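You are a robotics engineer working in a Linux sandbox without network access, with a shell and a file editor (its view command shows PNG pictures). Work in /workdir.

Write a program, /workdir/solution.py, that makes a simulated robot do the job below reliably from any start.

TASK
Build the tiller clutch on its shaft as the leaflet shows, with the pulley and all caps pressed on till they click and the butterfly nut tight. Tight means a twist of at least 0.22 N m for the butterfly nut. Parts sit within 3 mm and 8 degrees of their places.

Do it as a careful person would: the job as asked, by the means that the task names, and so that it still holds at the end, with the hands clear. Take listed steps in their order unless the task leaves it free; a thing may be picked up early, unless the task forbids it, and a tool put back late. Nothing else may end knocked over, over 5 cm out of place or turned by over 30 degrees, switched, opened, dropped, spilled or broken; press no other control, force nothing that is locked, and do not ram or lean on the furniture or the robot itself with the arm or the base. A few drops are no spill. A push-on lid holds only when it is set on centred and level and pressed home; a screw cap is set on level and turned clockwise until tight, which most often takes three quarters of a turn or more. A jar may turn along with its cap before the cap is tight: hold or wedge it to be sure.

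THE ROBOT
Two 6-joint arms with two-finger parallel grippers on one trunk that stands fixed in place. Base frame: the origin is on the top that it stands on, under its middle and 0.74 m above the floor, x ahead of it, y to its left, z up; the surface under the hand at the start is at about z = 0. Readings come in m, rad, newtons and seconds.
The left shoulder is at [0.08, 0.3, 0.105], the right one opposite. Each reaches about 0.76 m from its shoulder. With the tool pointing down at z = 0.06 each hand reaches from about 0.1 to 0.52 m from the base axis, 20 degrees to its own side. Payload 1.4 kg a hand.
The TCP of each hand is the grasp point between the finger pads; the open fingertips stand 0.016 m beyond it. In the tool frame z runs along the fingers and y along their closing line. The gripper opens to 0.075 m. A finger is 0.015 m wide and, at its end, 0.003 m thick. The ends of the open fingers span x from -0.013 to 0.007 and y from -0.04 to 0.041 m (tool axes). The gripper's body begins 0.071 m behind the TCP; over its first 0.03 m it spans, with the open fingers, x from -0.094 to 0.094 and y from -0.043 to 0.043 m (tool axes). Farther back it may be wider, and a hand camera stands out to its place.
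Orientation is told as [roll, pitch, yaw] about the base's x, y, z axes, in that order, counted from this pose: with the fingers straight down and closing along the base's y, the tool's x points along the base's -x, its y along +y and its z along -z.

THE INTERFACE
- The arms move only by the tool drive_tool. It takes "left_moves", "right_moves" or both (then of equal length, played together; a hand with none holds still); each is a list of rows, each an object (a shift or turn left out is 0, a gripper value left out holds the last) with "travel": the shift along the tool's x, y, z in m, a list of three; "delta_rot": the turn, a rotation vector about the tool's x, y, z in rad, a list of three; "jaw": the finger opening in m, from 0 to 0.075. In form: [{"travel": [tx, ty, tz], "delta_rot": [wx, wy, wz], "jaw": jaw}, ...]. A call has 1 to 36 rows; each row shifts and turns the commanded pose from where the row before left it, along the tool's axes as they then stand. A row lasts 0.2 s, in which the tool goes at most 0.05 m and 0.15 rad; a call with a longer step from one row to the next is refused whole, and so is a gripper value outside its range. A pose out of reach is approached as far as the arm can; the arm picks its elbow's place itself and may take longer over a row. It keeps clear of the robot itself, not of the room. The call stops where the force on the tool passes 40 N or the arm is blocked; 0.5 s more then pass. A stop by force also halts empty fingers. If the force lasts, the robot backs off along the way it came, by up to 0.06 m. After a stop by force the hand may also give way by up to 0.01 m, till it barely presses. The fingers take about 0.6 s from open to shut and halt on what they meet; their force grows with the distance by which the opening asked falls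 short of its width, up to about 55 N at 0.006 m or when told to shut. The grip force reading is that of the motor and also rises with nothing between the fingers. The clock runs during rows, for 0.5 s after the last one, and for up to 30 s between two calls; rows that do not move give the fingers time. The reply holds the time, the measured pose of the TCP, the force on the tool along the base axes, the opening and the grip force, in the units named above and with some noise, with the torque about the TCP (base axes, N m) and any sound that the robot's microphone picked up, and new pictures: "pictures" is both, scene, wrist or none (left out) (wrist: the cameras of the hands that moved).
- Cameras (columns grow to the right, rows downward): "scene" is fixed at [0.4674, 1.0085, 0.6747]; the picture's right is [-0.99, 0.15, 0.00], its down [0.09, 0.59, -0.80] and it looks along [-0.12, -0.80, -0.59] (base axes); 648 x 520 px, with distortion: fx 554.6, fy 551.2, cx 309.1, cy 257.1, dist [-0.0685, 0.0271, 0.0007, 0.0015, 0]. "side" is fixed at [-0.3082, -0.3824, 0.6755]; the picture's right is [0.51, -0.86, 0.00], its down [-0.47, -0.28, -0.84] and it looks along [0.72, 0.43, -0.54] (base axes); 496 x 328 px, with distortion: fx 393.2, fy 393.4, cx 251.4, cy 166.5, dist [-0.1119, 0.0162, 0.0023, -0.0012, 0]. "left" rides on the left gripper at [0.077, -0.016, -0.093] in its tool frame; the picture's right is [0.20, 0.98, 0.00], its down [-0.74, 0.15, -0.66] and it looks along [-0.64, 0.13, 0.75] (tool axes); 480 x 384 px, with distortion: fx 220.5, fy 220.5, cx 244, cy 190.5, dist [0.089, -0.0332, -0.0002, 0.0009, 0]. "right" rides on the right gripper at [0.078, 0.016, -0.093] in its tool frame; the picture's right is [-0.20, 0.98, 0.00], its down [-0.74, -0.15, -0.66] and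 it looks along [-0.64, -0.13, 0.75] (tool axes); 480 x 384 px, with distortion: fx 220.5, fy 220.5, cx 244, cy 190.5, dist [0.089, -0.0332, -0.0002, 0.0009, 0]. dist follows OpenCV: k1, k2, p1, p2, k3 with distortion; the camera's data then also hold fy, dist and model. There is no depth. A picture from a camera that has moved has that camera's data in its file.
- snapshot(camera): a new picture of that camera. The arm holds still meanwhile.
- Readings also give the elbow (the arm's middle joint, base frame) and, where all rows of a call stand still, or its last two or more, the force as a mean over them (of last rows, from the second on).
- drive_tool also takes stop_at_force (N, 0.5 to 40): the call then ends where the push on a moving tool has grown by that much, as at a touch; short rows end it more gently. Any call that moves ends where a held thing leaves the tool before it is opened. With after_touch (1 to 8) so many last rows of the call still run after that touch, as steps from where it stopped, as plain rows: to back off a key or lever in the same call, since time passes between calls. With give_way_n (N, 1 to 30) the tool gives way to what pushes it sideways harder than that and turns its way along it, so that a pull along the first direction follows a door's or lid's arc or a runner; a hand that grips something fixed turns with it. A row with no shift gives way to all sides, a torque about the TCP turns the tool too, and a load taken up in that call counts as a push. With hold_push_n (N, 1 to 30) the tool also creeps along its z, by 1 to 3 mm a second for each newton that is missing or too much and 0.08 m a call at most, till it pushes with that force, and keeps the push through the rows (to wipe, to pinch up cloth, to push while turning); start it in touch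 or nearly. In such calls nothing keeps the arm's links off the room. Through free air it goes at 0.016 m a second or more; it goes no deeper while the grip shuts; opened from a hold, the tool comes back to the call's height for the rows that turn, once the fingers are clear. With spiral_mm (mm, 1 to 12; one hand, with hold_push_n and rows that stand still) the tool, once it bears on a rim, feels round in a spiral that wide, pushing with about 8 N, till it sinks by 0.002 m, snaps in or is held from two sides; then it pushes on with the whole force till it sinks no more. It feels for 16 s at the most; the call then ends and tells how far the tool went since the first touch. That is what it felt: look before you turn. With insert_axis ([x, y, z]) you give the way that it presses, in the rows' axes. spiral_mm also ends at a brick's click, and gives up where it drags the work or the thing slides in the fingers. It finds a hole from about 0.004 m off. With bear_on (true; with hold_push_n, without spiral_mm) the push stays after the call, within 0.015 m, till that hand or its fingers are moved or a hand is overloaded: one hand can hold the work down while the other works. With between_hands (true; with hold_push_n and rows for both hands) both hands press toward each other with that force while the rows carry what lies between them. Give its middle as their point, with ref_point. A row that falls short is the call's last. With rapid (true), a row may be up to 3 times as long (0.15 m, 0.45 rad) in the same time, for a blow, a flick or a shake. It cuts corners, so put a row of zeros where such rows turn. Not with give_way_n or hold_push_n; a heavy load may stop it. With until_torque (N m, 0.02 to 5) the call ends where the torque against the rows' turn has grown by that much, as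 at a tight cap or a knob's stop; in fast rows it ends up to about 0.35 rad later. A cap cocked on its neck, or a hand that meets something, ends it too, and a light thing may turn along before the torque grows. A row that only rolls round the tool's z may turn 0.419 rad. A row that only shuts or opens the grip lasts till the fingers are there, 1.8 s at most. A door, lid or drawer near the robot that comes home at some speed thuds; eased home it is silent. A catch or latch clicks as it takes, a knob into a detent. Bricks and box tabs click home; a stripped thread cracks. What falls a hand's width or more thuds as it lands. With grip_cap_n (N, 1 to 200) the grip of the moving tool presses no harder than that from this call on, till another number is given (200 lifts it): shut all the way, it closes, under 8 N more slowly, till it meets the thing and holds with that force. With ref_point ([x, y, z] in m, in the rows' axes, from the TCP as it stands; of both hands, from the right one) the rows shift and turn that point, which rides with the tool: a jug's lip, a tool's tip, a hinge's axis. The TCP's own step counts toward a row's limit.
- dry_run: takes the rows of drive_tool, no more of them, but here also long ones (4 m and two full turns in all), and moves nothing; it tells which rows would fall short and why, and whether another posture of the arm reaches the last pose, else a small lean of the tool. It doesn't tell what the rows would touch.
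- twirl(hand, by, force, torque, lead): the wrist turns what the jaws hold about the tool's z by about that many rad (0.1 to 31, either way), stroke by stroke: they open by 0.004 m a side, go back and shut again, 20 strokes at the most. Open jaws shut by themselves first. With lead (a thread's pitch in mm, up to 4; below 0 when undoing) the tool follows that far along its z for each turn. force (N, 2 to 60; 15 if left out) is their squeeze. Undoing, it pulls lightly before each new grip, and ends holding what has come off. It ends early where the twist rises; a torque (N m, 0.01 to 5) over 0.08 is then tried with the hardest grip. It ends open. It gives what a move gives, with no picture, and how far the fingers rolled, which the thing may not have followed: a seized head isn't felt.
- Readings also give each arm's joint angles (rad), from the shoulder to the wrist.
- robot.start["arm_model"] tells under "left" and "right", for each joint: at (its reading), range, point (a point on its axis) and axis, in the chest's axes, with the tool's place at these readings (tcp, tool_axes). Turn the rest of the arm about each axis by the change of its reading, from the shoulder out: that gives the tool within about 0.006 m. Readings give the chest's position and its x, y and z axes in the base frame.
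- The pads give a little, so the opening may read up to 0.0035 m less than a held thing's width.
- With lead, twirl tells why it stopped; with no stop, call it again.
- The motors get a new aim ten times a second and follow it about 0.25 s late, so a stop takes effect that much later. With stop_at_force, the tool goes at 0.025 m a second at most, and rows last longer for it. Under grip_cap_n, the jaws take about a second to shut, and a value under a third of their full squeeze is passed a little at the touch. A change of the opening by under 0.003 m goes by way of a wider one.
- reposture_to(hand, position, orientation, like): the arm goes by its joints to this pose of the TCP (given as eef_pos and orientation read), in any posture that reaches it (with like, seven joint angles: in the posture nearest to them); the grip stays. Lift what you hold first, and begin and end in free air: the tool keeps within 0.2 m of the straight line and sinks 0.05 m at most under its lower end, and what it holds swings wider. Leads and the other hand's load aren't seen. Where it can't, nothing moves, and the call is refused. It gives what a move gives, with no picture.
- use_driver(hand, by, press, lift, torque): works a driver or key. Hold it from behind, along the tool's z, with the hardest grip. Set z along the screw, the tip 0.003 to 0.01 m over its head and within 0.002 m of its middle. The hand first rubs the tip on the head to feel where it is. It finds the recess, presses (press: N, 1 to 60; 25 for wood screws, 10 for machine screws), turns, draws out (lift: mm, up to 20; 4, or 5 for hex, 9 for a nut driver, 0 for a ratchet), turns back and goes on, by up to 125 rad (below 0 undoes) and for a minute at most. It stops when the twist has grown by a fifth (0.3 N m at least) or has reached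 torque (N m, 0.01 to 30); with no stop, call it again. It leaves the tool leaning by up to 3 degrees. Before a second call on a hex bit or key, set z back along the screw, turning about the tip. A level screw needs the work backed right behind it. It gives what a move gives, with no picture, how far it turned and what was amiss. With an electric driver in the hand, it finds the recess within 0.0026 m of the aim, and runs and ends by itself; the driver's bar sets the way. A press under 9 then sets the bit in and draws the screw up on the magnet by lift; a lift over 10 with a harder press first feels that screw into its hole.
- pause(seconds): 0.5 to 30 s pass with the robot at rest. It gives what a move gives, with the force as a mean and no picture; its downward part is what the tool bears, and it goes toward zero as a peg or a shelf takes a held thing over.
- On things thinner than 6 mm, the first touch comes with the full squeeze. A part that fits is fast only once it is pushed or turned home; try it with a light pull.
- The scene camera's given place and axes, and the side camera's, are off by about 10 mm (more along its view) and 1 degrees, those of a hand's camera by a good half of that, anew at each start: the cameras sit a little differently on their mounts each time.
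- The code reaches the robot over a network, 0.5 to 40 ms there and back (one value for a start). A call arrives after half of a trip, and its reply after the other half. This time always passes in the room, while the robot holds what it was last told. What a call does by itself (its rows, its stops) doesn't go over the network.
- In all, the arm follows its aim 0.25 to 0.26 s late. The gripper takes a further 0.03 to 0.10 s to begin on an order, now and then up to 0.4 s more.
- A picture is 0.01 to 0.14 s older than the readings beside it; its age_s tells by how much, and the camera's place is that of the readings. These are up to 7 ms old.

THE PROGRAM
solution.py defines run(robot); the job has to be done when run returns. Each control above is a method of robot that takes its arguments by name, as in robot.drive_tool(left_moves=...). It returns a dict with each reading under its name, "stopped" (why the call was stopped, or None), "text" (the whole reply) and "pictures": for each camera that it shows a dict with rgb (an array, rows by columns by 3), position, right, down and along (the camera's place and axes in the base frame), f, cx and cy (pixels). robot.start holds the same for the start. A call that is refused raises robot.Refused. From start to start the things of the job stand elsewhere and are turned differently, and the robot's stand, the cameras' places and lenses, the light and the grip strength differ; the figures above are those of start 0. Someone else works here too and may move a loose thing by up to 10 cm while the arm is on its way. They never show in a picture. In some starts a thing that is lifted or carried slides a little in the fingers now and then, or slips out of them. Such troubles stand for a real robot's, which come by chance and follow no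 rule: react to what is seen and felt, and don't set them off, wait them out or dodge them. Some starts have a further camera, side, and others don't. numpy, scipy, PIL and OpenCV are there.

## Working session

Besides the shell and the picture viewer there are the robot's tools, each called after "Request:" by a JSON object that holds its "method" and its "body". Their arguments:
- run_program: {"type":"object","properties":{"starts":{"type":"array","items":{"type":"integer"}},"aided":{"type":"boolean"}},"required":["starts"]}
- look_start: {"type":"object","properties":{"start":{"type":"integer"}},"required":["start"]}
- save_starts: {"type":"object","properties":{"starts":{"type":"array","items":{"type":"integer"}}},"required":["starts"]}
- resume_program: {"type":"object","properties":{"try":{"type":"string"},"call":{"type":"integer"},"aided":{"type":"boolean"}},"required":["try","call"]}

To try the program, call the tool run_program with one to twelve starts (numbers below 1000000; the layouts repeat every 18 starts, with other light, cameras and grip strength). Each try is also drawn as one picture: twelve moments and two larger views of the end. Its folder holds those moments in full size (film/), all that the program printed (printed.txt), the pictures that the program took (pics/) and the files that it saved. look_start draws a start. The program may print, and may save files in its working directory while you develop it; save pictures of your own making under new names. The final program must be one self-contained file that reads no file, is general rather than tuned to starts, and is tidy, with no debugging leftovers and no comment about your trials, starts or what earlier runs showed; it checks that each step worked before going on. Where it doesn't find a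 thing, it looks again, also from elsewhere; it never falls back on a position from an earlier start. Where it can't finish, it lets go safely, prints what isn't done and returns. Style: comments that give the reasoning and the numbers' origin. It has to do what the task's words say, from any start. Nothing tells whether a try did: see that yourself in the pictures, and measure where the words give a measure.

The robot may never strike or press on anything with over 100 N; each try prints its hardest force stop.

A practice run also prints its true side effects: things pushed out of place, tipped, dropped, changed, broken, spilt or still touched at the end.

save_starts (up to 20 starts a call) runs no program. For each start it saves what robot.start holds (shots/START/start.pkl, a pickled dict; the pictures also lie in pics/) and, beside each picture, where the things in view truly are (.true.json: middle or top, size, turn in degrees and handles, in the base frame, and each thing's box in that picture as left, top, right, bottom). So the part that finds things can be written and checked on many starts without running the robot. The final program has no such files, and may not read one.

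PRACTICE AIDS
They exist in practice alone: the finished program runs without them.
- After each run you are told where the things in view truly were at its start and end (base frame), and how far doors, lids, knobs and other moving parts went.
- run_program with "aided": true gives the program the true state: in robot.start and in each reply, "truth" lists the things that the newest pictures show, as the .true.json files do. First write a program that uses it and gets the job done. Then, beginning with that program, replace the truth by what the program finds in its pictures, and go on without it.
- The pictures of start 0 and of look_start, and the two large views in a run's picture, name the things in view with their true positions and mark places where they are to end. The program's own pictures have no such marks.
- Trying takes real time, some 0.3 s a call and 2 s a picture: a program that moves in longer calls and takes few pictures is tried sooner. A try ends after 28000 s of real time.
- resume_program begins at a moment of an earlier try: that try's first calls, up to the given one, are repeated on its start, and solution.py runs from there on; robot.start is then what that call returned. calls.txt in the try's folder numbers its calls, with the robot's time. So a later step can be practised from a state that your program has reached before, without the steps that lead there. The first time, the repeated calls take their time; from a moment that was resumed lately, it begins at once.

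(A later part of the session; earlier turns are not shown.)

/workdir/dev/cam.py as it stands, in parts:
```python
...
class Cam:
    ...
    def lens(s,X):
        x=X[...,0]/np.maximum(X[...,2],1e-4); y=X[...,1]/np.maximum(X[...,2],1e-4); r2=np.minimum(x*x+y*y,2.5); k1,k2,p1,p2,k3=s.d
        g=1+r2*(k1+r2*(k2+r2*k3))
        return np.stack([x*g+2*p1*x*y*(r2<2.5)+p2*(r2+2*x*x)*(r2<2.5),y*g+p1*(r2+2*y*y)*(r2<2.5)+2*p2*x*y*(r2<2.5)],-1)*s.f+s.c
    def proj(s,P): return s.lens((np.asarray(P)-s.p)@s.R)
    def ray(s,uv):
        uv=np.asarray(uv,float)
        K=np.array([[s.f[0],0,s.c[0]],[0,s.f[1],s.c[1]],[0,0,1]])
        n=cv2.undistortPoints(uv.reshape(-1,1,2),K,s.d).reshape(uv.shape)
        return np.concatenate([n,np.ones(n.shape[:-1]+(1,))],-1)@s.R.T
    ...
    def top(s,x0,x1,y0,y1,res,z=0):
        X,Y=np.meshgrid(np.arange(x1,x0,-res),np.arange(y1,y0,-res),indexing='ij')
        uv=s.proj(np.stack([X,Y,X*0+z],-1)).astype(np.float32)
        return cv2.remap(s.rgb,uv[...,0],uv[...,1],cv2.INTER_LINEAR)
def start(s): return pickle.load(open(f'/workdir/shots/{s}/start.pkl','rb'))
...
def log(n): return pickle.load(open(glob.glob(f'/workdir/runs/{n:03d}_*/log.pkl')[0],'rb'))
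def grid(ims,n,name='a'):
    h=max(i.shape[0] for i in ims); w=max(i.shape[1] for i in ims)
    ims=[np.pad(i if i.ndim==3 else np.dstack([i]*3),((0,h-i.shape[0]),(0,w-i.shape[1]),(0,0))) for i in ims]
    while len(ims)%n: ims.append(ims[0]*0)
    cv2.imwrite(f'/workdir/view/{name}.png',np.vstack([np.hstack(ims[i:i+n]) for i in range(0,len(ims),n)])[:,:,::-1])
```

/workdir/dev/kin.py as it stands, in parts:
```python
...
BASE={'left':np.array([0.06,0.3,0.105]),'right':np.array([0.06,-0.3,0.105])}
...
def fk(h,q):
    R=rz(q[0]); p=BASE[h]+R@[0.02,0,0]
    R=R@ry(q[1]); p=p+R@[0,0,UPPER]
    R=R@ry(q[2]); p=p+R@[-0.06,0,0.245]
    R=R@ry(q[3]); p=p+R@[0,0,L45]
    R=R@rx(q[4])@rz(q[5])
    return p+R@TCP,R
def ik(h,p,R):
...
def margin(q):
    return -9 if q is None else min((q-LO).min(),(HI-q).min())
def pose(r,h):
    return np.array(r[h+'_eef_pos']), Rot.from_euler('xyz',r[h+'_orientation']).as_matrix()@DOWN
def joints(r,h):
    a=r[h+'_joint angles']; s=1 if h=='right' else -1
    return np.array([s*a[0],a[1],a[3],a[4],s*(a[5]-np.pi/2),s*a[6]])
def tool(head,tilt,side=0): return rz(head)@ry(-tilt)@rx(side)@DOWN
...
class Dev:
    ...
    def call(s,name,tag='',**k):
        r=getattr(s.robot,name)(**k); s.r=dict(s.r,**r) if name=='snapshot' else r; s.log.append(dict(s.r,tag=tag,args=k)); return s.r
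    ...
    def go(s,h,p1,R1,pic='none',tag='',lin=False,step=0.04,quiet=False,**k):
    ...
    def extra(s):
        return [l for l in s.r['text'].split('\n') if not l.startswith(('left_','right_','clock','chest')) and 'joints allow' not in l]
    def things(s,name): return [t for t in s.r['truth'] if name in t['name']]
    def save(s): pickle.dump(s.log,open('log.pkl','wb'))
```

Request:
{"method": "run_program", "body": {"starts": [11,29], "aided": true}}

```text
start 11: the program ran to its end; ended at 193 s after 96 calls; force stops 0; side effects: none; picture: runs/007_start11/film.png
truly, at the start (base frame, m): clutch shoe middle [0.196, 0.214, 0.007], turned -21.0 degrees; clutch shoe middle [0.432, 0.045, 0.007], turned 177.0 degrees; clutch shoe middle [0.232, 0.436, 0.007], turned -96.0 degrees; thrust washer middle [0.398, 0.227, 0.023], turned -104.0 degrees; bearing sleeve middle [0.422, -0.181, 0.014], turned 136.0 degrees; clutch drum middle [0.309, -0.168, 0.025], turned -88.0 degrees; top washer middle [0.385, 0.173, 0.023], turned -104.0 degrees; pin cap middle [0.251, 0.325, 0.005], turned 177.0 degrees; pin cap middle [0.332, 0.314, 0.005], turned 143.0 degrees; pin cap middle [0.181, 0.136, 0.005], turned 150.0 degrees; belt pulley middle [0.424, -0.274, 0.009], turned -19.0 degrees; butterfly nut middle [0.211, -0.202, 0.011], turned 60.0 degrees; thread cap middle [0.219, -0.065, 0.007], turned 87.0 degrees; washer peg board middle [0.391, 0.2, 0.014], turned -104.0 degrees; clutch leaflet middle [0.594, 0.173, 0.133], turned -94.0 degrees
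truly, at the end (base frame, m): clutch shoe middle [0.196, 0.214, 0.007], turned -21.0 degrees; clutch shoe middle [0.432, 0.045, 0.007], turned 177.0 degrees; clutch shoe middle [0.232, 0.436, 0.007], turned -96.0 degrees; thrust washer middle [0.398, 0.227, 0.023], turned -104.0 degrees; bearing sleeve middle [0.422, -0.181, 0.014], turned 136.0 degrees; clutch drum middle [0.309, -0.168, 0.025], turned -88.0 degrees; top washer middle [0.385, 0.173, 0.023], turned -104.0 degrees; pin cap middle [0.251, 0.325, 0.005], turned 177.0 degrees; pin cap middle [0.332, 0.314, 0.005], turned 143.0 degrees; pin cap middle [0.181, 0.136, 0.005], turned 150.0 degrees; belt pulley middle [0.424, -0.274, 0.009], turned -19.0 degrees; butterfly nut middle [0.211, -0.202, 0.011], turned 60.0 degrees; thread cap middle [0.219, -0.065, 0.007], turned 87.0 degrees; washer peg board middle [0.391, 0.2, 0.014], turned -104.0 degrees
go  [ 0.2505 -0.4041  0.3266] err [ 0.1333  0.1621 -0.1894] stopped in row 5 (right hand): the arm was blocked; the commanded pose is now the measured one 4.7 [-1.0, 0.4, 0.4] ['the right forearm leant on something, up to 24 N', 'stops so far: 1', 'stopped in row 5 (right hand): the arm was blocked; the commanded pose is now the measured one']
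go  [ 0.33 -0.5   0.14] err [ 0.042   0.2335 -0.0062] stopped in row 5 (right hand): the arm was blocked; the commanded pose is now the measured one 6.1 [-0.7, 0.6, -0.1] ['the right forearm leant on something, up to 28 N', 'stops so far: 2', 'stopped in row 5 (right hand): the arm was blocked; the commanded pose is now the measured one']
None ['stops so far: 2']
None ['stops so far: 2']
None ['stops so far: 2']
None ['stops so far: 2']
None ['stops so far: 2']
None ['stops so far: 2']
None ['stops so far: 2']
None ['stops so far: 2']
None ['stops so far: 2']
None ['stops so far: 2']
None ['stops so far: 2']
None ['stops so far: 2']
None ['stops so far: 2']
None ['stops so far: 2']
None ['stops so far: 2']
None ['stops so far: 2']
None ['stops so far: 2']
None ['stops so far: 2']
None ['stops so far: 2']
None ['stops so far: 2']
None ['stops so far: 2']
None ['stops so far: 2']
None ['stops so far: 2']
None ['stops so far: 2']
None ['stops so far: 2']
None ['stops so far: 2']
None ['stops so far: 2']
None ['stops so far: 2']
None ['stops so far: 2']
None ['stops so far: 2']
None ['stops so far: 2']
None ['stops so far: 2']
None ['stops so far: 2']
None ['stops so far: 2']
None ['stops so far: 2']
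None ['stops so far: 2']
None ['stops so far: 2']
None ['stops so far: 2']
None ['stops so far: 2']
None ['stops so far: 2']
None ['stops so far: 2']
None ['stops so far: 2']
None ['stops so far: 2']
None ['stops so far: 2']
None ['stops so far: 2']
None ['stops so far: 2']
None ['stops so far: 2']
None ['stops so far: 2']
None ['stops so far: 2']
None ['stops so far: 2']
None ['stops so far: 2']
None ['stops so far: 2']
None ['stops so far: 2']
None ['stops so far: 2']
None ['stops so far: 2']
None ['stops so far: 2']
None ['stops so far: 2']
None ['stops so far: 2']
None ['stops so far: 2']
None ['stops so far: 2']
None ['stops so far: 2']
None ['stops so far: 2']
None ['stops so far: 2']
None ['stops so far: 2']
None ['stops so far: 2']
None ['stops so far: 2']
None ['stops so far: 2']
None ['stops so far: 2']
None ['stops so far: 2']
None ['stops so far: 2']
None ['stops so far: 2']
None ['stops so far: 2']

start 29: the program ran to its end; ended at 194 s after 96 calls; force stops 0; side effects: none; picture: runs/007_start29/film.png
truly, at the start (base frame, m): clutch shoe middle [0.196, 0.214, 0.007], turned -21.0 degrees; clutch shoe middle [0.432, 0.045, 0.007], turned 177.0 degrees; clutch shoe middle [0.232, 0.436, 0.007], turned -96.0 degrees; thrust washer middle [0.398, 0.227, 0.023], turned -104.0 degrees; bearing sleeve middle [0.422, -0.181, 0.014], turned 136.0 degrees; clutch drum middle [0.309, -0.168, 0.025], turned -88.0 degrees; top washer middle [0.385, 0.173, 0.023], turned -104.0 degrees; pin cap middle [0.251, 0.325, 0.005], turned 177.0 degrees; pin cap middle [0.332, 0.314, 0.005], turned 143.0 degrees; pin cap middle [0.181, 0.136, 0.005], turned 150.0 degrees; belt pulley middle [0.424, -0.274, 0.009], turned -19.0 degrees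; butterfly nut middle [0.211, -0.202, 0.011], turned 60.0 degrees; thread cap middle [0.219, -0.065, 0.007], turned 87.0 degrees; washer peg board middle [0.391, 0.2, 0.014], turned -104.0 degrees; clutch leaflet middle [0.594, 0.173, 0.133], turned -94.0 degrees
truly, at the end (base frame, m): clutch shoe middle [0.196, 0.214, 0.007], turned -21.0 degrees; clutch shoe middle [0.432, 0.045, 0.007], turned 177.0 degrees; clutch shoe middle [0.232, 0.436, 0.007], turned -96.0 degrees; thrust washer middle [0.398, 0.227, 0.023], turned -104.0 degrees; bearing sleeve middle [0.422, -0.181, 0.014], turned 136.0 degrees; clutch drum middle [0.309, -0.168, 0.025], turned -88.0 degrees; top washer middle [0.385, 0.173, 0.023], turned -104.0 degrees; pin cap middle [0.251, 0.325, 0.005], turned 177.0 degrees; pin cap middle [0.332, 0.314, 0.005], turned 143.0 degrees; pin cap middle [0.181, 0.136, 0.005], turned 150.0 degrees; belt pulley middle [0.424, -0.274, 0.009], turned -19.0 degrees; butterfly nut middle [0.211, -0.202, 0.011], turned 60.0 degrees; thread cap middle [0.219, -0.065, 0.007], turned 87.0 degrees; washer peg board middle [0.391, 0.2, 0.014], turned -104.0 degrees
go  [ 0.2505 -0.4041  0.3266] err [ 0.1191  0.1512 -0.1866] stopped in row 6 (right hand): the arm was blocked; the commanded pose is now the measured one 4.9 [-0.2, 1.0, -0.4] ['the right forearm leant on something, up to 24 N', 'stops so far: 1', 'stopped in row 6 (right hand): the arm was blocked; the commanded pose is now the measured one']
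go  [ 0.33 -0.5   0.14] err [0.0319 0.2374 0.0003] stopped in row 4 (right hand): the arm was blocked; the commanded pose is now the measured one 6.2 [1.0, -0.4, 0.5] ['the right forearm leant on something, up to 27 N', 'stops so far: 2', 'stopped in row 4 (right hand): the arm was blocked; the commanded pose is now the measured one']
None ['stops so far: 2']
None ['stops so far: 2']
None ['stops so far: 2']
None ['stops so far: 2']
None ['stops so far: 2']
None ['stops so far: 2']
None ['stops so far: 2']
None ['stops so far: 2']
None ['stops so far: 2']
None ['stops so far: 2']
None ['stops so far: 2']
None ['stops so far: 2']
None ['stops so far: 2']
None ['stops so far: 2']
None ['stops so far: 2']
None ['stops so far: 2']
None ['stops so far: 2']
None ['stops so far: 2']
None ['stops so far: 2']
None ['stops so far: 2']
None ['stops so far: 2']
None ['stops so far: 2']
None ['stops so far: 2']
None ['stops so far: 2']
None ['stops so far: 2']
None ['stops so far: 2']
None ['stops so far: 2']
None ['stops so far: 2']
None ['stops so far: 2']
None ['stops so far: 2']
None ['stops so far: 2']
None ['stops so far: 2']
None ['stops so far: 2']
None ['stops so far: 2']
None ['stops so far: 2']
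None ['stops so far: 2']
None ['stops so far: 2']
None ['stops so far: 2']
None ['stops so far: 2']
None ['stops so far: 2']
None ['stops so far: 2']
None ['stops so far: 2']
None ['stops so far: 2']
None ['stops so far: 2']
None ['stops so far: 2']
None ['stops so far: 2']
None ['stops so far: 2']
None ['stops so far: 2']
None ['stops so far: 2']
None ['stops so far: 2']
None ['stops so far: 2']
None ['stops so far: 2']
None ['stops so far: 2']
None ['stops so far: 2']
None ['stops so far: 2']
None ['stops so far: 2']
None ['stops so far: 2']
None ['stops so far: 2']
None ['stops so far: 2']
None ['stops so far: 2']
None ['stops so far: 2']
None ['stops so far: 2']
None ['stops so far: 2']
None ['stops so far: 2']
None ['stops so far: 2']
None ['stops so far: 2']
None ['stops so far: 2']
None ['stops so far: 2']
None ['stops so far: 2']
None ['stops so far: 2']
None ['stops so far: 2']
None ['stops so far: 2']
```

```bash
cd /workdir; sed -i "s/'clock','chest'))/'clock','chest','stops so'))/" dev/kin.py; ls runs/007_start11/film; cd dev; python3 - <<'E'
from cam import *
grid([start(s)['pictures']['side']['rgb'] for s in (11,4,6,13,5,3,9,14,16,15,12,1)],4)
E
```

```text
00_0s.png
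01_10s.png
02_31s.png
03_44s.png
04_65s.png
05_77s.png
06_98s.png
07_109s.png
08_134s.png
09_152s.png
10_181s.png
11_193s.png
```

View /workdir/runs/007_start11/film.png

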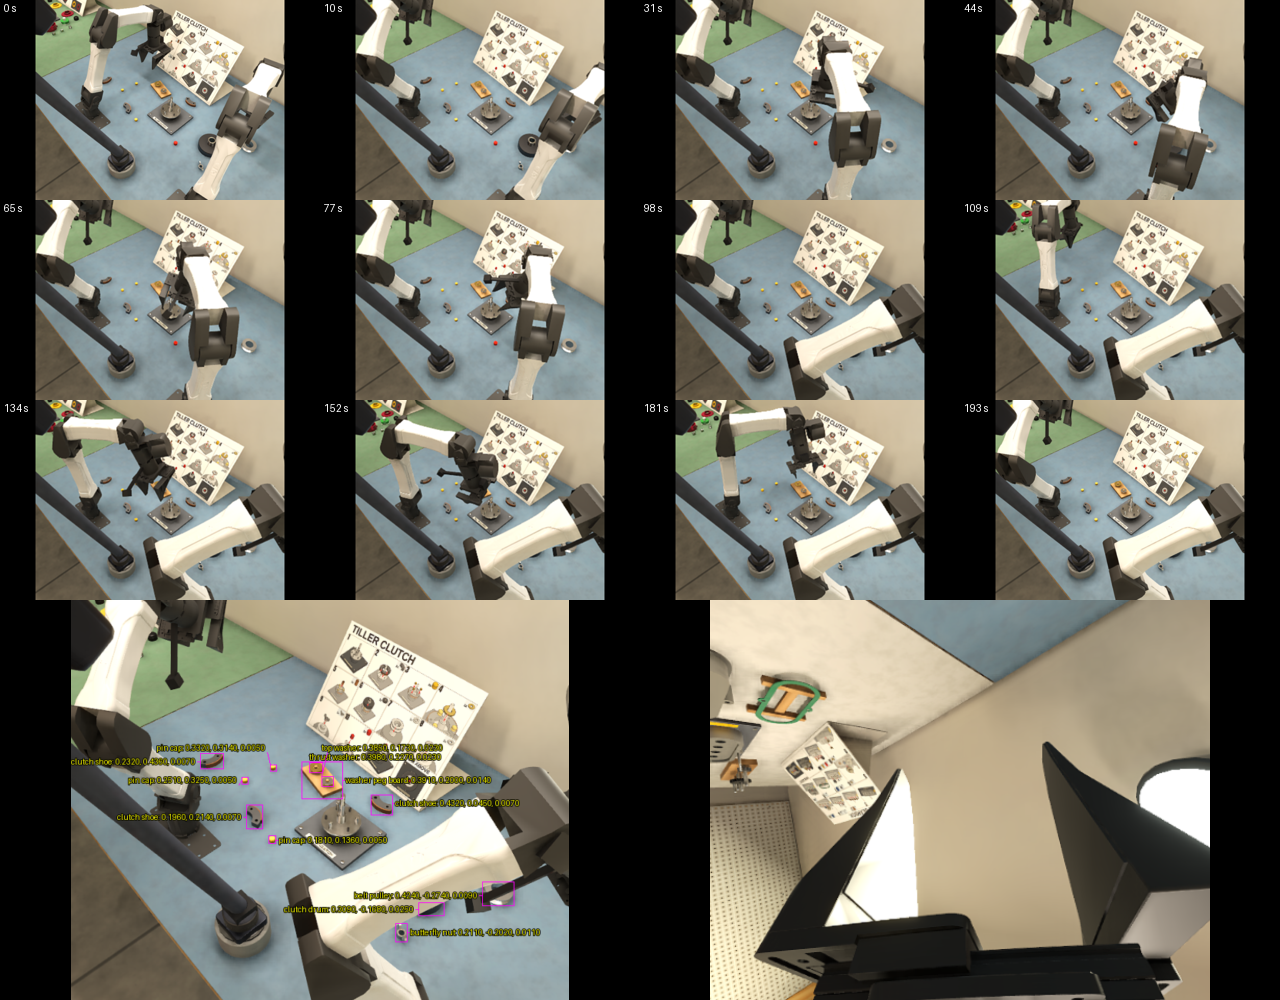

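View /workdir/view/a.png

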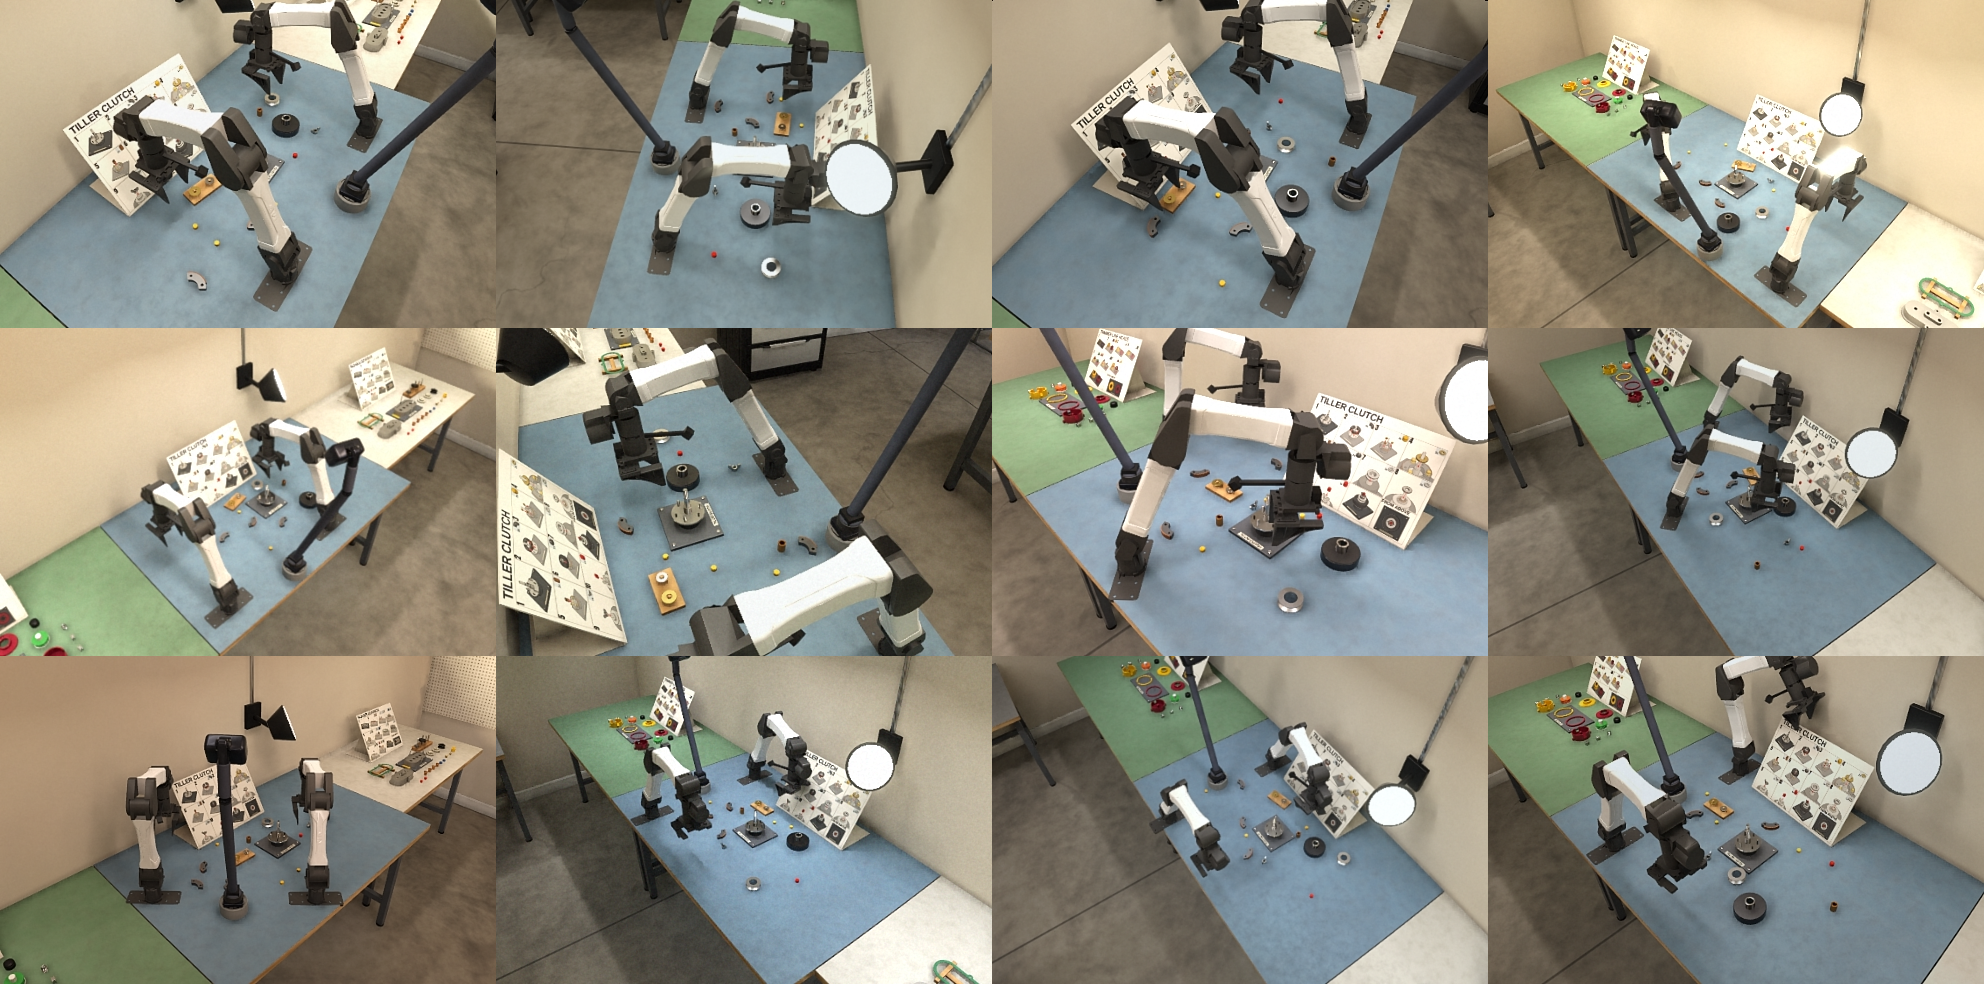

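```bash
cd /workdir/dev; sed -i "s|^def log(n).*|def log(n,s='*'): return pickle.load(open(sorted(glob.glob(f'/workdir/runs/{n:03d}_start{s}/log.pkl'))[0],'rb'))|" cam.py; python3 - <<'E'
from cam import *
ims=[]
for s in (11,29):
    L=[r for r in log(7,s) if r['tag']=='fix']
    for r in L[3::12]:
        h=list(r['pictures'])[0]; c=Cam(r['pictures'][h]); im=c.rgb.copy()
        P=np.array([[1,1,0],[1,-1,0],[-1,-1,0],[-1,1,0]])*0.075+[0.3,0.03,0.008]
        cv2.polylines(im,[c.proj(P).astype(np.int32)],True,(255,0,0),1)
        ims.append(im[::-1,::-1])
grid(ims,4)
E
```

```text
(no output)
```

View /workdir/view/a.png

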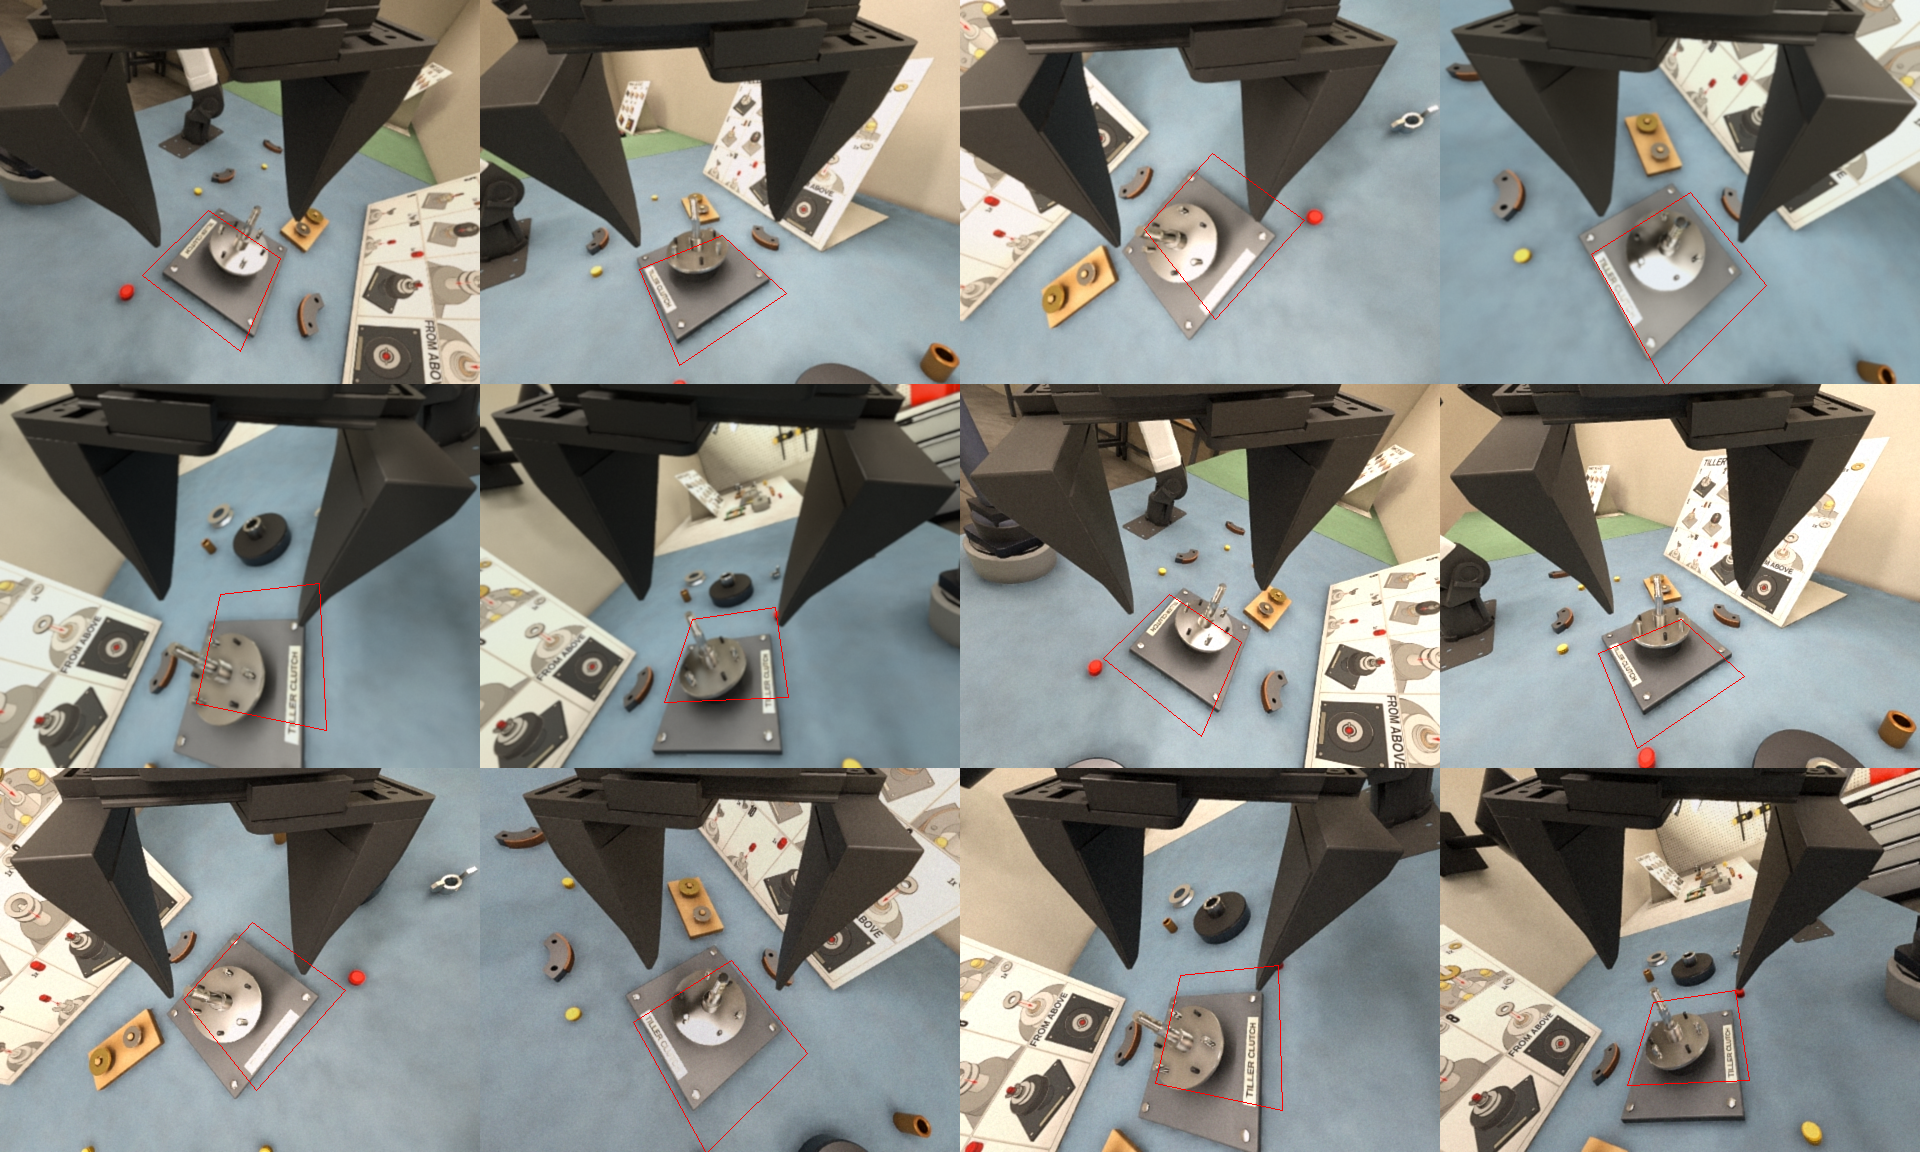

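```bash
cd /workdir/dev; cat > sfm.py <<'E'
from cam import *
from kin import *
import sys, scipy.sparse as sp, scipy.sparse.linalg as sl
def blobs(rgb):
    f=cv2.GaussianBlur(rgb,(0,0),0.7).astype(float)+4; r,g,b=f[...,0],f[...,1],f[...,2]; out=[]
    for name,m in (('pin cap',(g>1.5*b)&(r>1.5*b)&(g>0.75*r)&(r>150)),('thread cap',(r>1.7*g)&(r>1.7*b)&(r>110))):
        n,lab,st,ce=cv2.connectedComponentsWithStats(m.astype(np.uint8))
        for i in range(1,n):
            if st[i,4]<10: continue
            d=cv2.dilate((lab==i).astype(np.uint8),np.ones((7,7)))>0; ring=(cv2.dilate(d.astype(np.uint8),np.ones((5,5)))>0)&~d
            if d[0].any() or d[-1].any() or d[:,0].any() or d[:,-1].any() or (b[ring]>1.08*r[ring]).mean()<0.95: continue
            v=(r-b)/(r+b); lo=np.median(v[ring]); w=np.clip((v-lo)/(np.percentile(v[lab==i],50)-lo),0,1)*d
            Y,X=np.nonzero(d); out.append((name,np.array([X@w[d],Y@w[d]])/w.sum()))
    return out
def sfm(L,T):
    sift=cv2.SIFT_create(1500,contrastThreshold=0.02,enable_precise_upscale=True)
    cams=[Cam(list(r['pictures'].values())[0]) for r in L]; hs=[list(r['pictures'])[0] for r in L]
    masks={}
    for h in set(hs):
        m=np.percentile([c.rgb.mean(2) for c,k in zip(cams,hs) if k==h],70,axis=0)>105
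        m=cv2.morphologyEx(m.astype(np.uint8),cv2.MORPH_OPEN,np.ones((25,25))); masks[h]=cv2.erode(m,np.ones((13,13)))
    F=[]
    for c,h in zip(cams,hs):
        k,d=sift.detectAndCompute(cv2.cvtColor(c.rgb,cv2.COLOR_RGB2GRAY),masks[h]); uv=np.array([x.pt for x in k]); F.append((uv,np.sqrt(d/d.sum(1,keepdims=True)),(c.ray(uv)@c.R)[:,:2]))
    par={}
    def find(a):
        while par.setdefault(a,a)!=a: par[a]=par[par[a]]; a=par[a]
        return a
    bf=cv2.BFMatcher()
    for i in range(len(F)):
        for j in range(i):
            m=[(a.queryIdx,a.trainIdx) for a,b in bf.knnMatch(F[i][1],F[j][1],2) if a.distance<0.72*b.distance]
            if len(m)<12: continue
            m=np.array(m); a=cams[i].ray(F[i][0][m[:,0]]); b=cams[j].ray(F[j][0][m[:,1]]); t=cams[j].p-cams[i].p
            n=np.cross(t,a); n/=np.linalg.norm(n,axis=1,keepdims=True)
            m=m[np.abs((n*b).sum(1))/np.linalg.norm(b,axis=1)<0.2]
            if len(m)<12: continue
            E,inl=cv2.findEssentialMat(F[i][2][m[:,0]],F[j][2][m[:,1]],np.eye(3),cv2.RANSAC,0.999,0.8/220)
            if inl is None or inl.sum()<12: continue
            for a,b in m[inl.ravel()>0]: par[find((i,a))]=find((j,b))
    tr={}
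    for a in list(par): tr.setdefault(find(a),[]).append(a)
    X=[];obs=[]
    for t in tr.values():
        if len(t)<3 or len({i for i,_ in t})<len(t): continue
        A=np.zeros((3,3));b=np.zeros(3)
        for i,k in t:
            d=cams[i].ray(F[i][0][k]); d/=np.linalg.norm(d); M=np.eye(3)-np.outer(d,d); A+=M; b+=M@cams[i].p
        if np.linalg.eigvalsh(A)[0]<0.01*len(t): continue
        x=np.linalg.solve(A,b)
        if all(((x-cams[i].p)@cams[i].R)[2]>0.05 for i,_ in t):
            obs+=[(i,len(X),*F[i][0][k]) for i,k in t]; X.append(x)
    nk=len(X); K=[t for t in T if 'cap' in t['name']]; X+= [np.array(t['centre']) for t in K]
    for i,c in enumerate(cams):
        for name,uv in blobs(c.rgb):
            d=[np.linalg.norm(c.proj(t['centre'])-uv) if t['name']==name else 999 for t in K]; o=np.argsort(d)
            if d[o[0]]<35 and d[o[1]]>1.7*d[o[0]]: obs+=[(i,nk+o[0],*uv)]*3
    X=np.array(X); X0=X.copy(); obs=np.array(obs); ci=obs[:,0].astype(int); pi=obs[:,1].astype(int); uv=obs[:,2:]
    P=np.array([c.p for c in cams]); R=np.array([c.R for c in cams]); n=len(P); c0=cams[0]
    for it in range(40):
        Y=np.einsum('nij,ni->nj',R[ci],X[pi]-P[ci]); u=c0.lens(Y); r=uv-u
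        J=np.stack([(c0.lens(Y+e*1e-6)-u)/1e-6 for e in np.eye(3)],-1); JX=J@R[ci].transpose(0,2,1)
        d=X[pi]-P[ci]; Jw=np.stack([np.einsum('nij,nj->ni',JX,-np.cross(e,d)) for e in np.eye(3)],-1)
        s=max(0.4,20*0.8**it); e=np.linalg.norm(r,axis=1); w=1/np.sqrt(1+(e/s)**2)*(Y[:,2]>0.02)
        val=np.concatenate([-JX,Jw,JX],-1)*w[:,None,None]; col=np.concatenate([ci[:,None]*6+np.arange(6),6*n+pi[:,None]*3+np.arange(3)],1)
        A=sp.csr_matrix((val.ravel(),(np.repeat(np.arange(2*len(ci)),9),np.repeat(col,2,0).ravel())),shape=(2*len(ci),6*n+3*len(X)))
        pw=np.r_[np.zeros(6*n+3*nk),np.full(3*len(K),1e7)]; pr=np.r_[np.zeros(6*n),(X0-X).ravel()]
        dx=sl.spsolve((A.T@A+sp.diags(pw+(3e3 if it<15 else 10))).tocsc(),A.T@(r*w[:,None]).ravel()+pw*pr)
        dc=dx[:6*n].reshape(n,6); P+=dc[:,:3]; R=Rot.from_rotvec(dc[:,3:]).as_matrix()@R; X+=dx[6*n:].reshape(-1,3)
    cnt=np.bincount(ci[e<1],minlength=n)
    print('pts',len(X),'obs',len(ci),'med',np.median(e),'per cam',np.percentile(cnt,[0,10,50]),'known err',(X-X0)[nk:].ravel()*1000)
    return dict(P=P,R=R,X=X,hs=hs,cnt=cnt,q=np.array([joints(r,h) for r,h in zip(L,hs)]),tp=[pose(r,h) for r,h in zip(L,hs)],nom=[(c.p,c.R) for c in cams],obs=obs[e<1.2],nk=nk,X0=X0)
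if __name__=='__main__':
    for s in (11,29):
        L=log(7,s); pickle.dump(sfm([r for r in L if r['tag']=='fix'],L[0]['truth']),open(f'sfm{s}.pkl','wb'))
E
time python3 sfm.py; cat > fiterr.py <<'E'
from cam import *
from kin import *
from scipy.optimize import least_squares
np.set_printoptions(precision=2)
for s in (11,29):
    S=pickle.load(open(f'sfm{s}.pkl','rb'))
    for h in ('right','left'):
        I=[i for i,k in enumerate(S['hs']) if k==h and S['cnt'][i]>25]
        q=np.array([ik(h,*S['tp'][i]) for i in I]); print(s,h,len(I),'ik-vs-read',np.abs(q-S['q'][I]).max())
        m=np.array([np.r_[S['tp'][i][1].T@(S['nom'][i][0]-S['tp'][i][0]),Rot.from_matrix(S['tp'][i][1].T@S['nom'][i][1]).as_rotvec()] for i in I]); print(' nominal mount',m.mean(0)*1000,m.std(0)*1000)
        pc=m.mean(0)[:3]; Rc=Rot.from_rotvec(m.mean(0)[3:]).as_matrix()
        def res(x):
            o=[]
            for i,qq in zip(I,q):
                p,R=fk(h,qq+x[:6]); B=Rot.from_rotvec([x[15],x[16],0]).as_matrix(); p=B@(p-BASE[h])+BASE[h]+x[12:15]; R=B@R
                o.append(np.r_[(S['P'][i]-p-R@(pc+x[6:9]))*1000,Rot.from_matrix(S['R'][i]@(R@Rot.from_rotvec(x[9:12]).as_matrix()@Rc).T).as_rotvec()*200])
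            return np.array(o)
        print(' raw mean',res(np.zeros(17)).mean(0),'std',res(np.zeros(17)).std(0))
        for wb in (1e5,100):
            x=least_squares(lambda x:np.r_[res(x).ravel(),x[:6]*10,x[6:9]*100,x[9:12]*50,x[12:]*wb],np.zeros(17),loss='soft_l1').x
            print(' dq deg',np.degrees(x[:6]),'mount',x[6:9]*1000,np.degrees(x[9:12]),'base',x[12:15]*1000,np.degrees(x[15:]),'res',res(x).std(0))
E
python3 fiterr.py
```

```text
pts 937 obs 7291 med 0.2844645065109539 per cam [13. 35. 81.] known err [ 0.0656 -0.0314 -0.0314 -0.06    0.0415  0.0178  0.003   0.0067  0.0271 -0.0085 -0.0167 -0.0135]
pts 963 obs 6993 med 0.298912875861171 per cam [13.  32.3 76. ] known err [ 0.0842 -0.0169 -0.0082 -0.0595  0.0286  0.0048 -0.0363 -0.0079  0.0068  0.0116 -0.0037 -0.0034]
11 right 35 ik-vs-read 0.002516300537876548
 nominal mount [  77.41   16.38  -93.72 -514.31 -632.3  1688.92] [0.55 0.26 0.21 0.9  1.29 0.69]
 raw mean [ 4.49 -0.65 -5.52 -2.18  4.25 -5.83] std [6.56 6.96 3.23 0.76 1.32 0.56]
 dq deg [-0.57 -0.27  1.01  0.53 -0.26  1.09] mount [-10.45  -5.16   4.02] [ 0.05 -0.05  0.14] base [0. 0. 0.] [-0. -0.] res [0.96 0.76 1.53 0.45 0.4  0.48]
 dq deg [-0.32 -0.32  0.65  1.18 -1.16  1.64] mount [-10.32  -5.2    2.3 ] [ 0.   -0.03  0.16] base [ 6.16 -1.46 -4.88] [-0.44 -1.03] res [0.73 0.5  0.53 0.28 0.4  0.46]
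11 left 32 ik-vs-read 0.0029481384253164933
 nominal mount [  77.28  -16.01  -92.91 -600.13 -488.47 1302.83] [0.24 0.36 0.16 1.21 0.87 0.71]
 raw mean [ -5.7  -11.88  -4.11  -8.37  -7.27  -0.01] std [4.83 5.7  5.86 2.34 3.   0.57]
 dq deg [-2.09 -1.72  2.89 -4.11 -0.65 -2.  ] mount [-9.2  -2.09 -2.62] [ 0.09 -0.16  0.01] base [-0. -0. -0.] [ 0. -0.] res [2.02 2.25 4.41 1.43 2.43 0.62]
 dq deg [ 0.13 -0.16 -1.02 -2.22  0.24 -0.04] mount [-9.06 -0.71  5.9 ] [ 0.21 -0.3   0.04] base [-14.23   0.86  -1.24] [ 0.52 -0.11] res [1.63 1.23 3.53 0.69 2.11 0.54]
29 right 35 ik-vs-read 0.0032209085745666943
 nominal mount [  77.69   15.86  -93.94 -515.29 -632.67 1688.39] [0.4  0.39 0.21 1.02 0.71 0.62]
 raw mean [-0.46 -1.37 -6.25 -1.86  4.9  -6.37] std [4.69 2.64 2.06 0.78 1.33 0.72]
 dq deg [-0.57 -0.27  0.98  0.54 -0.23  1.42] mount [-1.65  1.02  4.02] [-0.27  0.03  0.02] base [ 0.  0. -0.] [-0. -0.] res [0.81 0.68 1.31 0.51 0.42 0.47]
 dq deg [-0.43 -0.3   0.41  1.24 -1.    1.82] mount [-1.52  1.02  2.57] [-0.32  0.04  0.04] base [ 4.54 -1.38 -4.66] [-0.47 -0.78] res [0.62 0.5  0.75 0.34 0.39 0.43]
29 left 31 ik-vs-read 0.0027630873576337533
 nominal mount [  77.88  -15.93  -93.17 -600.52 -487.61 1302.86] [0.34 0.43 0.17 0.97 1.   0.77]
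 raw mean [-10.92  -6.34  -4.04  -7.28  -7.81  -0.91] std [1.68 3.5  3.32 1.83 2.79 0.64]
 dq deg [-1.92 -1.6   2.84 -4.13 -0.55 -1.48] mount [ 3.05 -4.46 -5.2 ] [-0.43 -0.06  0.05] base [-0. -0. -0.] [ 0. -0.] res [1.99 1.79 2.33 1.4  2.13 0.73]
 dq deg [ 0.5   0.01 -1.25 -2.08  0.16  0.74] mount [ 3.55 -3.17  4.03] [-0.37 -0.22  0.1 ] base [-16.14  -0.75  -1.66] [0.27 0.1 ] res [0.85 0.53 1.04 0.32 0.76 0.54]
real	0m52.461s
user	1m1.573s
sys	0m2.031s
```

```bash
cd /workdir/dev; cat > sweep.py <<'E'
from cam import *
S=pickle.load(open('sfm29.pkl','rb')); L=[r for r in log(7,29) if r['tag']=='fix']
cams=[Cam(list(r['pictures'].values())[0],S['P'][i],S['R'][i]) for i,r in enumerate(L) if S['cnt'][i]>50 and S['hs'][i]=='right']
if __name__=='__main__':
    ims=[]
    for z in (0.006,0.008,0.010,0.036,0.040,0.044):
        im=np.median([c.top(0.21,0.41,-0.06,0.14,0.0004,z) for c in cams],0).astype(np.uint8); cv2.putText(im,str(z),(5,20),0,0.7,(255,0,0),2); ims.append(im)
    grid(ims,3)
E
python3 sweep.py
```

```text
(no output)
```

View /workdir/view/a.png

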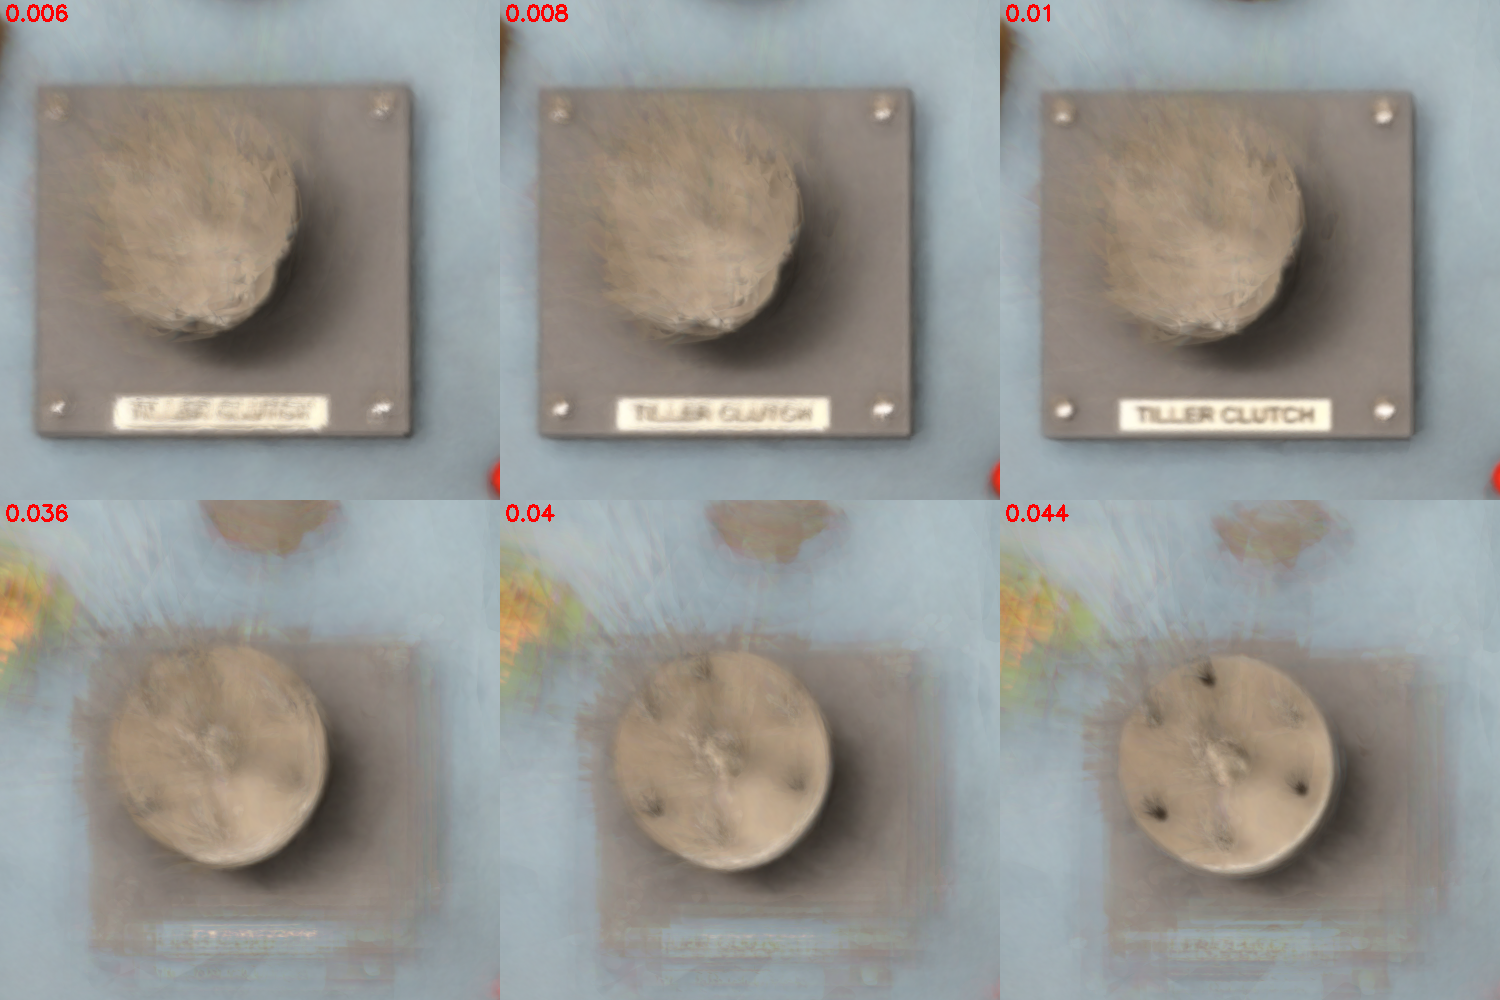

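```bash
cd /workdir; cat > solution.py <<'E'
import sys; sys.path.insert(0,'/workdir/dev')
from kin import *
def run(robot):
    D=Dev(robot); rng=np.random.default_rng(2)
    F=np.array([0.3044,0.0496,0.06])
    park={'left':np.array([0.5,-0.5,1.8,1.3,0,0]),'right':np.array([-0.3,-0.5,1.8,1.3,0,0])}
    D.go('right',[0.28,-0.25,0.12],tool(0.25,0),quiet=True)
    for h in park: D.go(h,*fk(h,park[h]),quiet=True)
    # the left camera looks at the right hand
    pc=np.array([0.077,-0.016,-0.093]); R=tool(-1.0,1.35)
    D.go('left',np.array([0.24,0.03,0.27])-R@pc,R)
    for hd in (-0.8,-0.3,0.2,0.6,1.1,1.6,2.1,2.5):
        D.go('right',np.array([0.35,-0.16,0.13])-tool(hd,0)@[0.03,0,0],tool(hd,0),quiet=True)
        D.call('snapshot','hand',camera='left')
    for h in ('right','left'): D.go(h,*fk(h,park[h]),quiet=True)
    for h,names in (('right',['fix','sleeve','drum','pulley','nut','thread']),('left',['fix','shoe','thrust','pin cap'])):
      for name in names:
        sg=1 if h=='right' else -1
        C=F if name=='fix' else np.array(D.things(name)[0]['centre'])
        pc=np.array([0.077,0.016*sg,-0.093]); hd0=np.arctan2(*(C-BASE[h])[[1,0]]); V=[]
        zmin=0.15 if name=='fix' else 0.075 if h=='right' else 0.05
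        while len(V)<(12 if name=='fix' else 5):
            R=tool(hd0+rng.uniform(-1.9,1.9),rng.uniform(-0.1,0.8),rng.uniform(-0.3,0.3))
            t=np.array([rng.uniform(-0.02,0.03),rng.uniform(-0.01,0.01),rng.uniform(0.02,0.1)])
            p=C-R@t; q=ik(h,p,R)
            if margin(q)>0.04 and zmin<p[2]<zmin+0.015 and (p+R@pc)[2]>zmin+0.02 and np.linalg.norm((p+R@pc-BASE[h])[:2])>0.11 and (name=='fix' or np.linalg.norm((p+R@pc-F)[:2])>0.1): V.append((q[5],p,R))
        V=sorted(V,key=lambda v:v[0])
        def up(p,R):
            q=ik(h,p,R); q[1]-=0.3*(name!='fix' and h=='left')+0.05; D.go(h,*fk(h,q),quiet=True)
        up(*V[0][1:])
        for _,p,R in V: D.go(h,p,R,'wrist',name,quiet=True)
        up(p,R)
        if name=='fix': D.go(h,[0.3,-sg*0.17,0.17],tool(sg*0.5,0.2),quiet=True)
      D.go(h,[0.28,-sg*0.25,0.14],tool(sg*0.25,0),quiet=True)
      D.go(h,*fk(h,park[h]),quiet=True)
    D.save()
E
```

```text
(no output)
```

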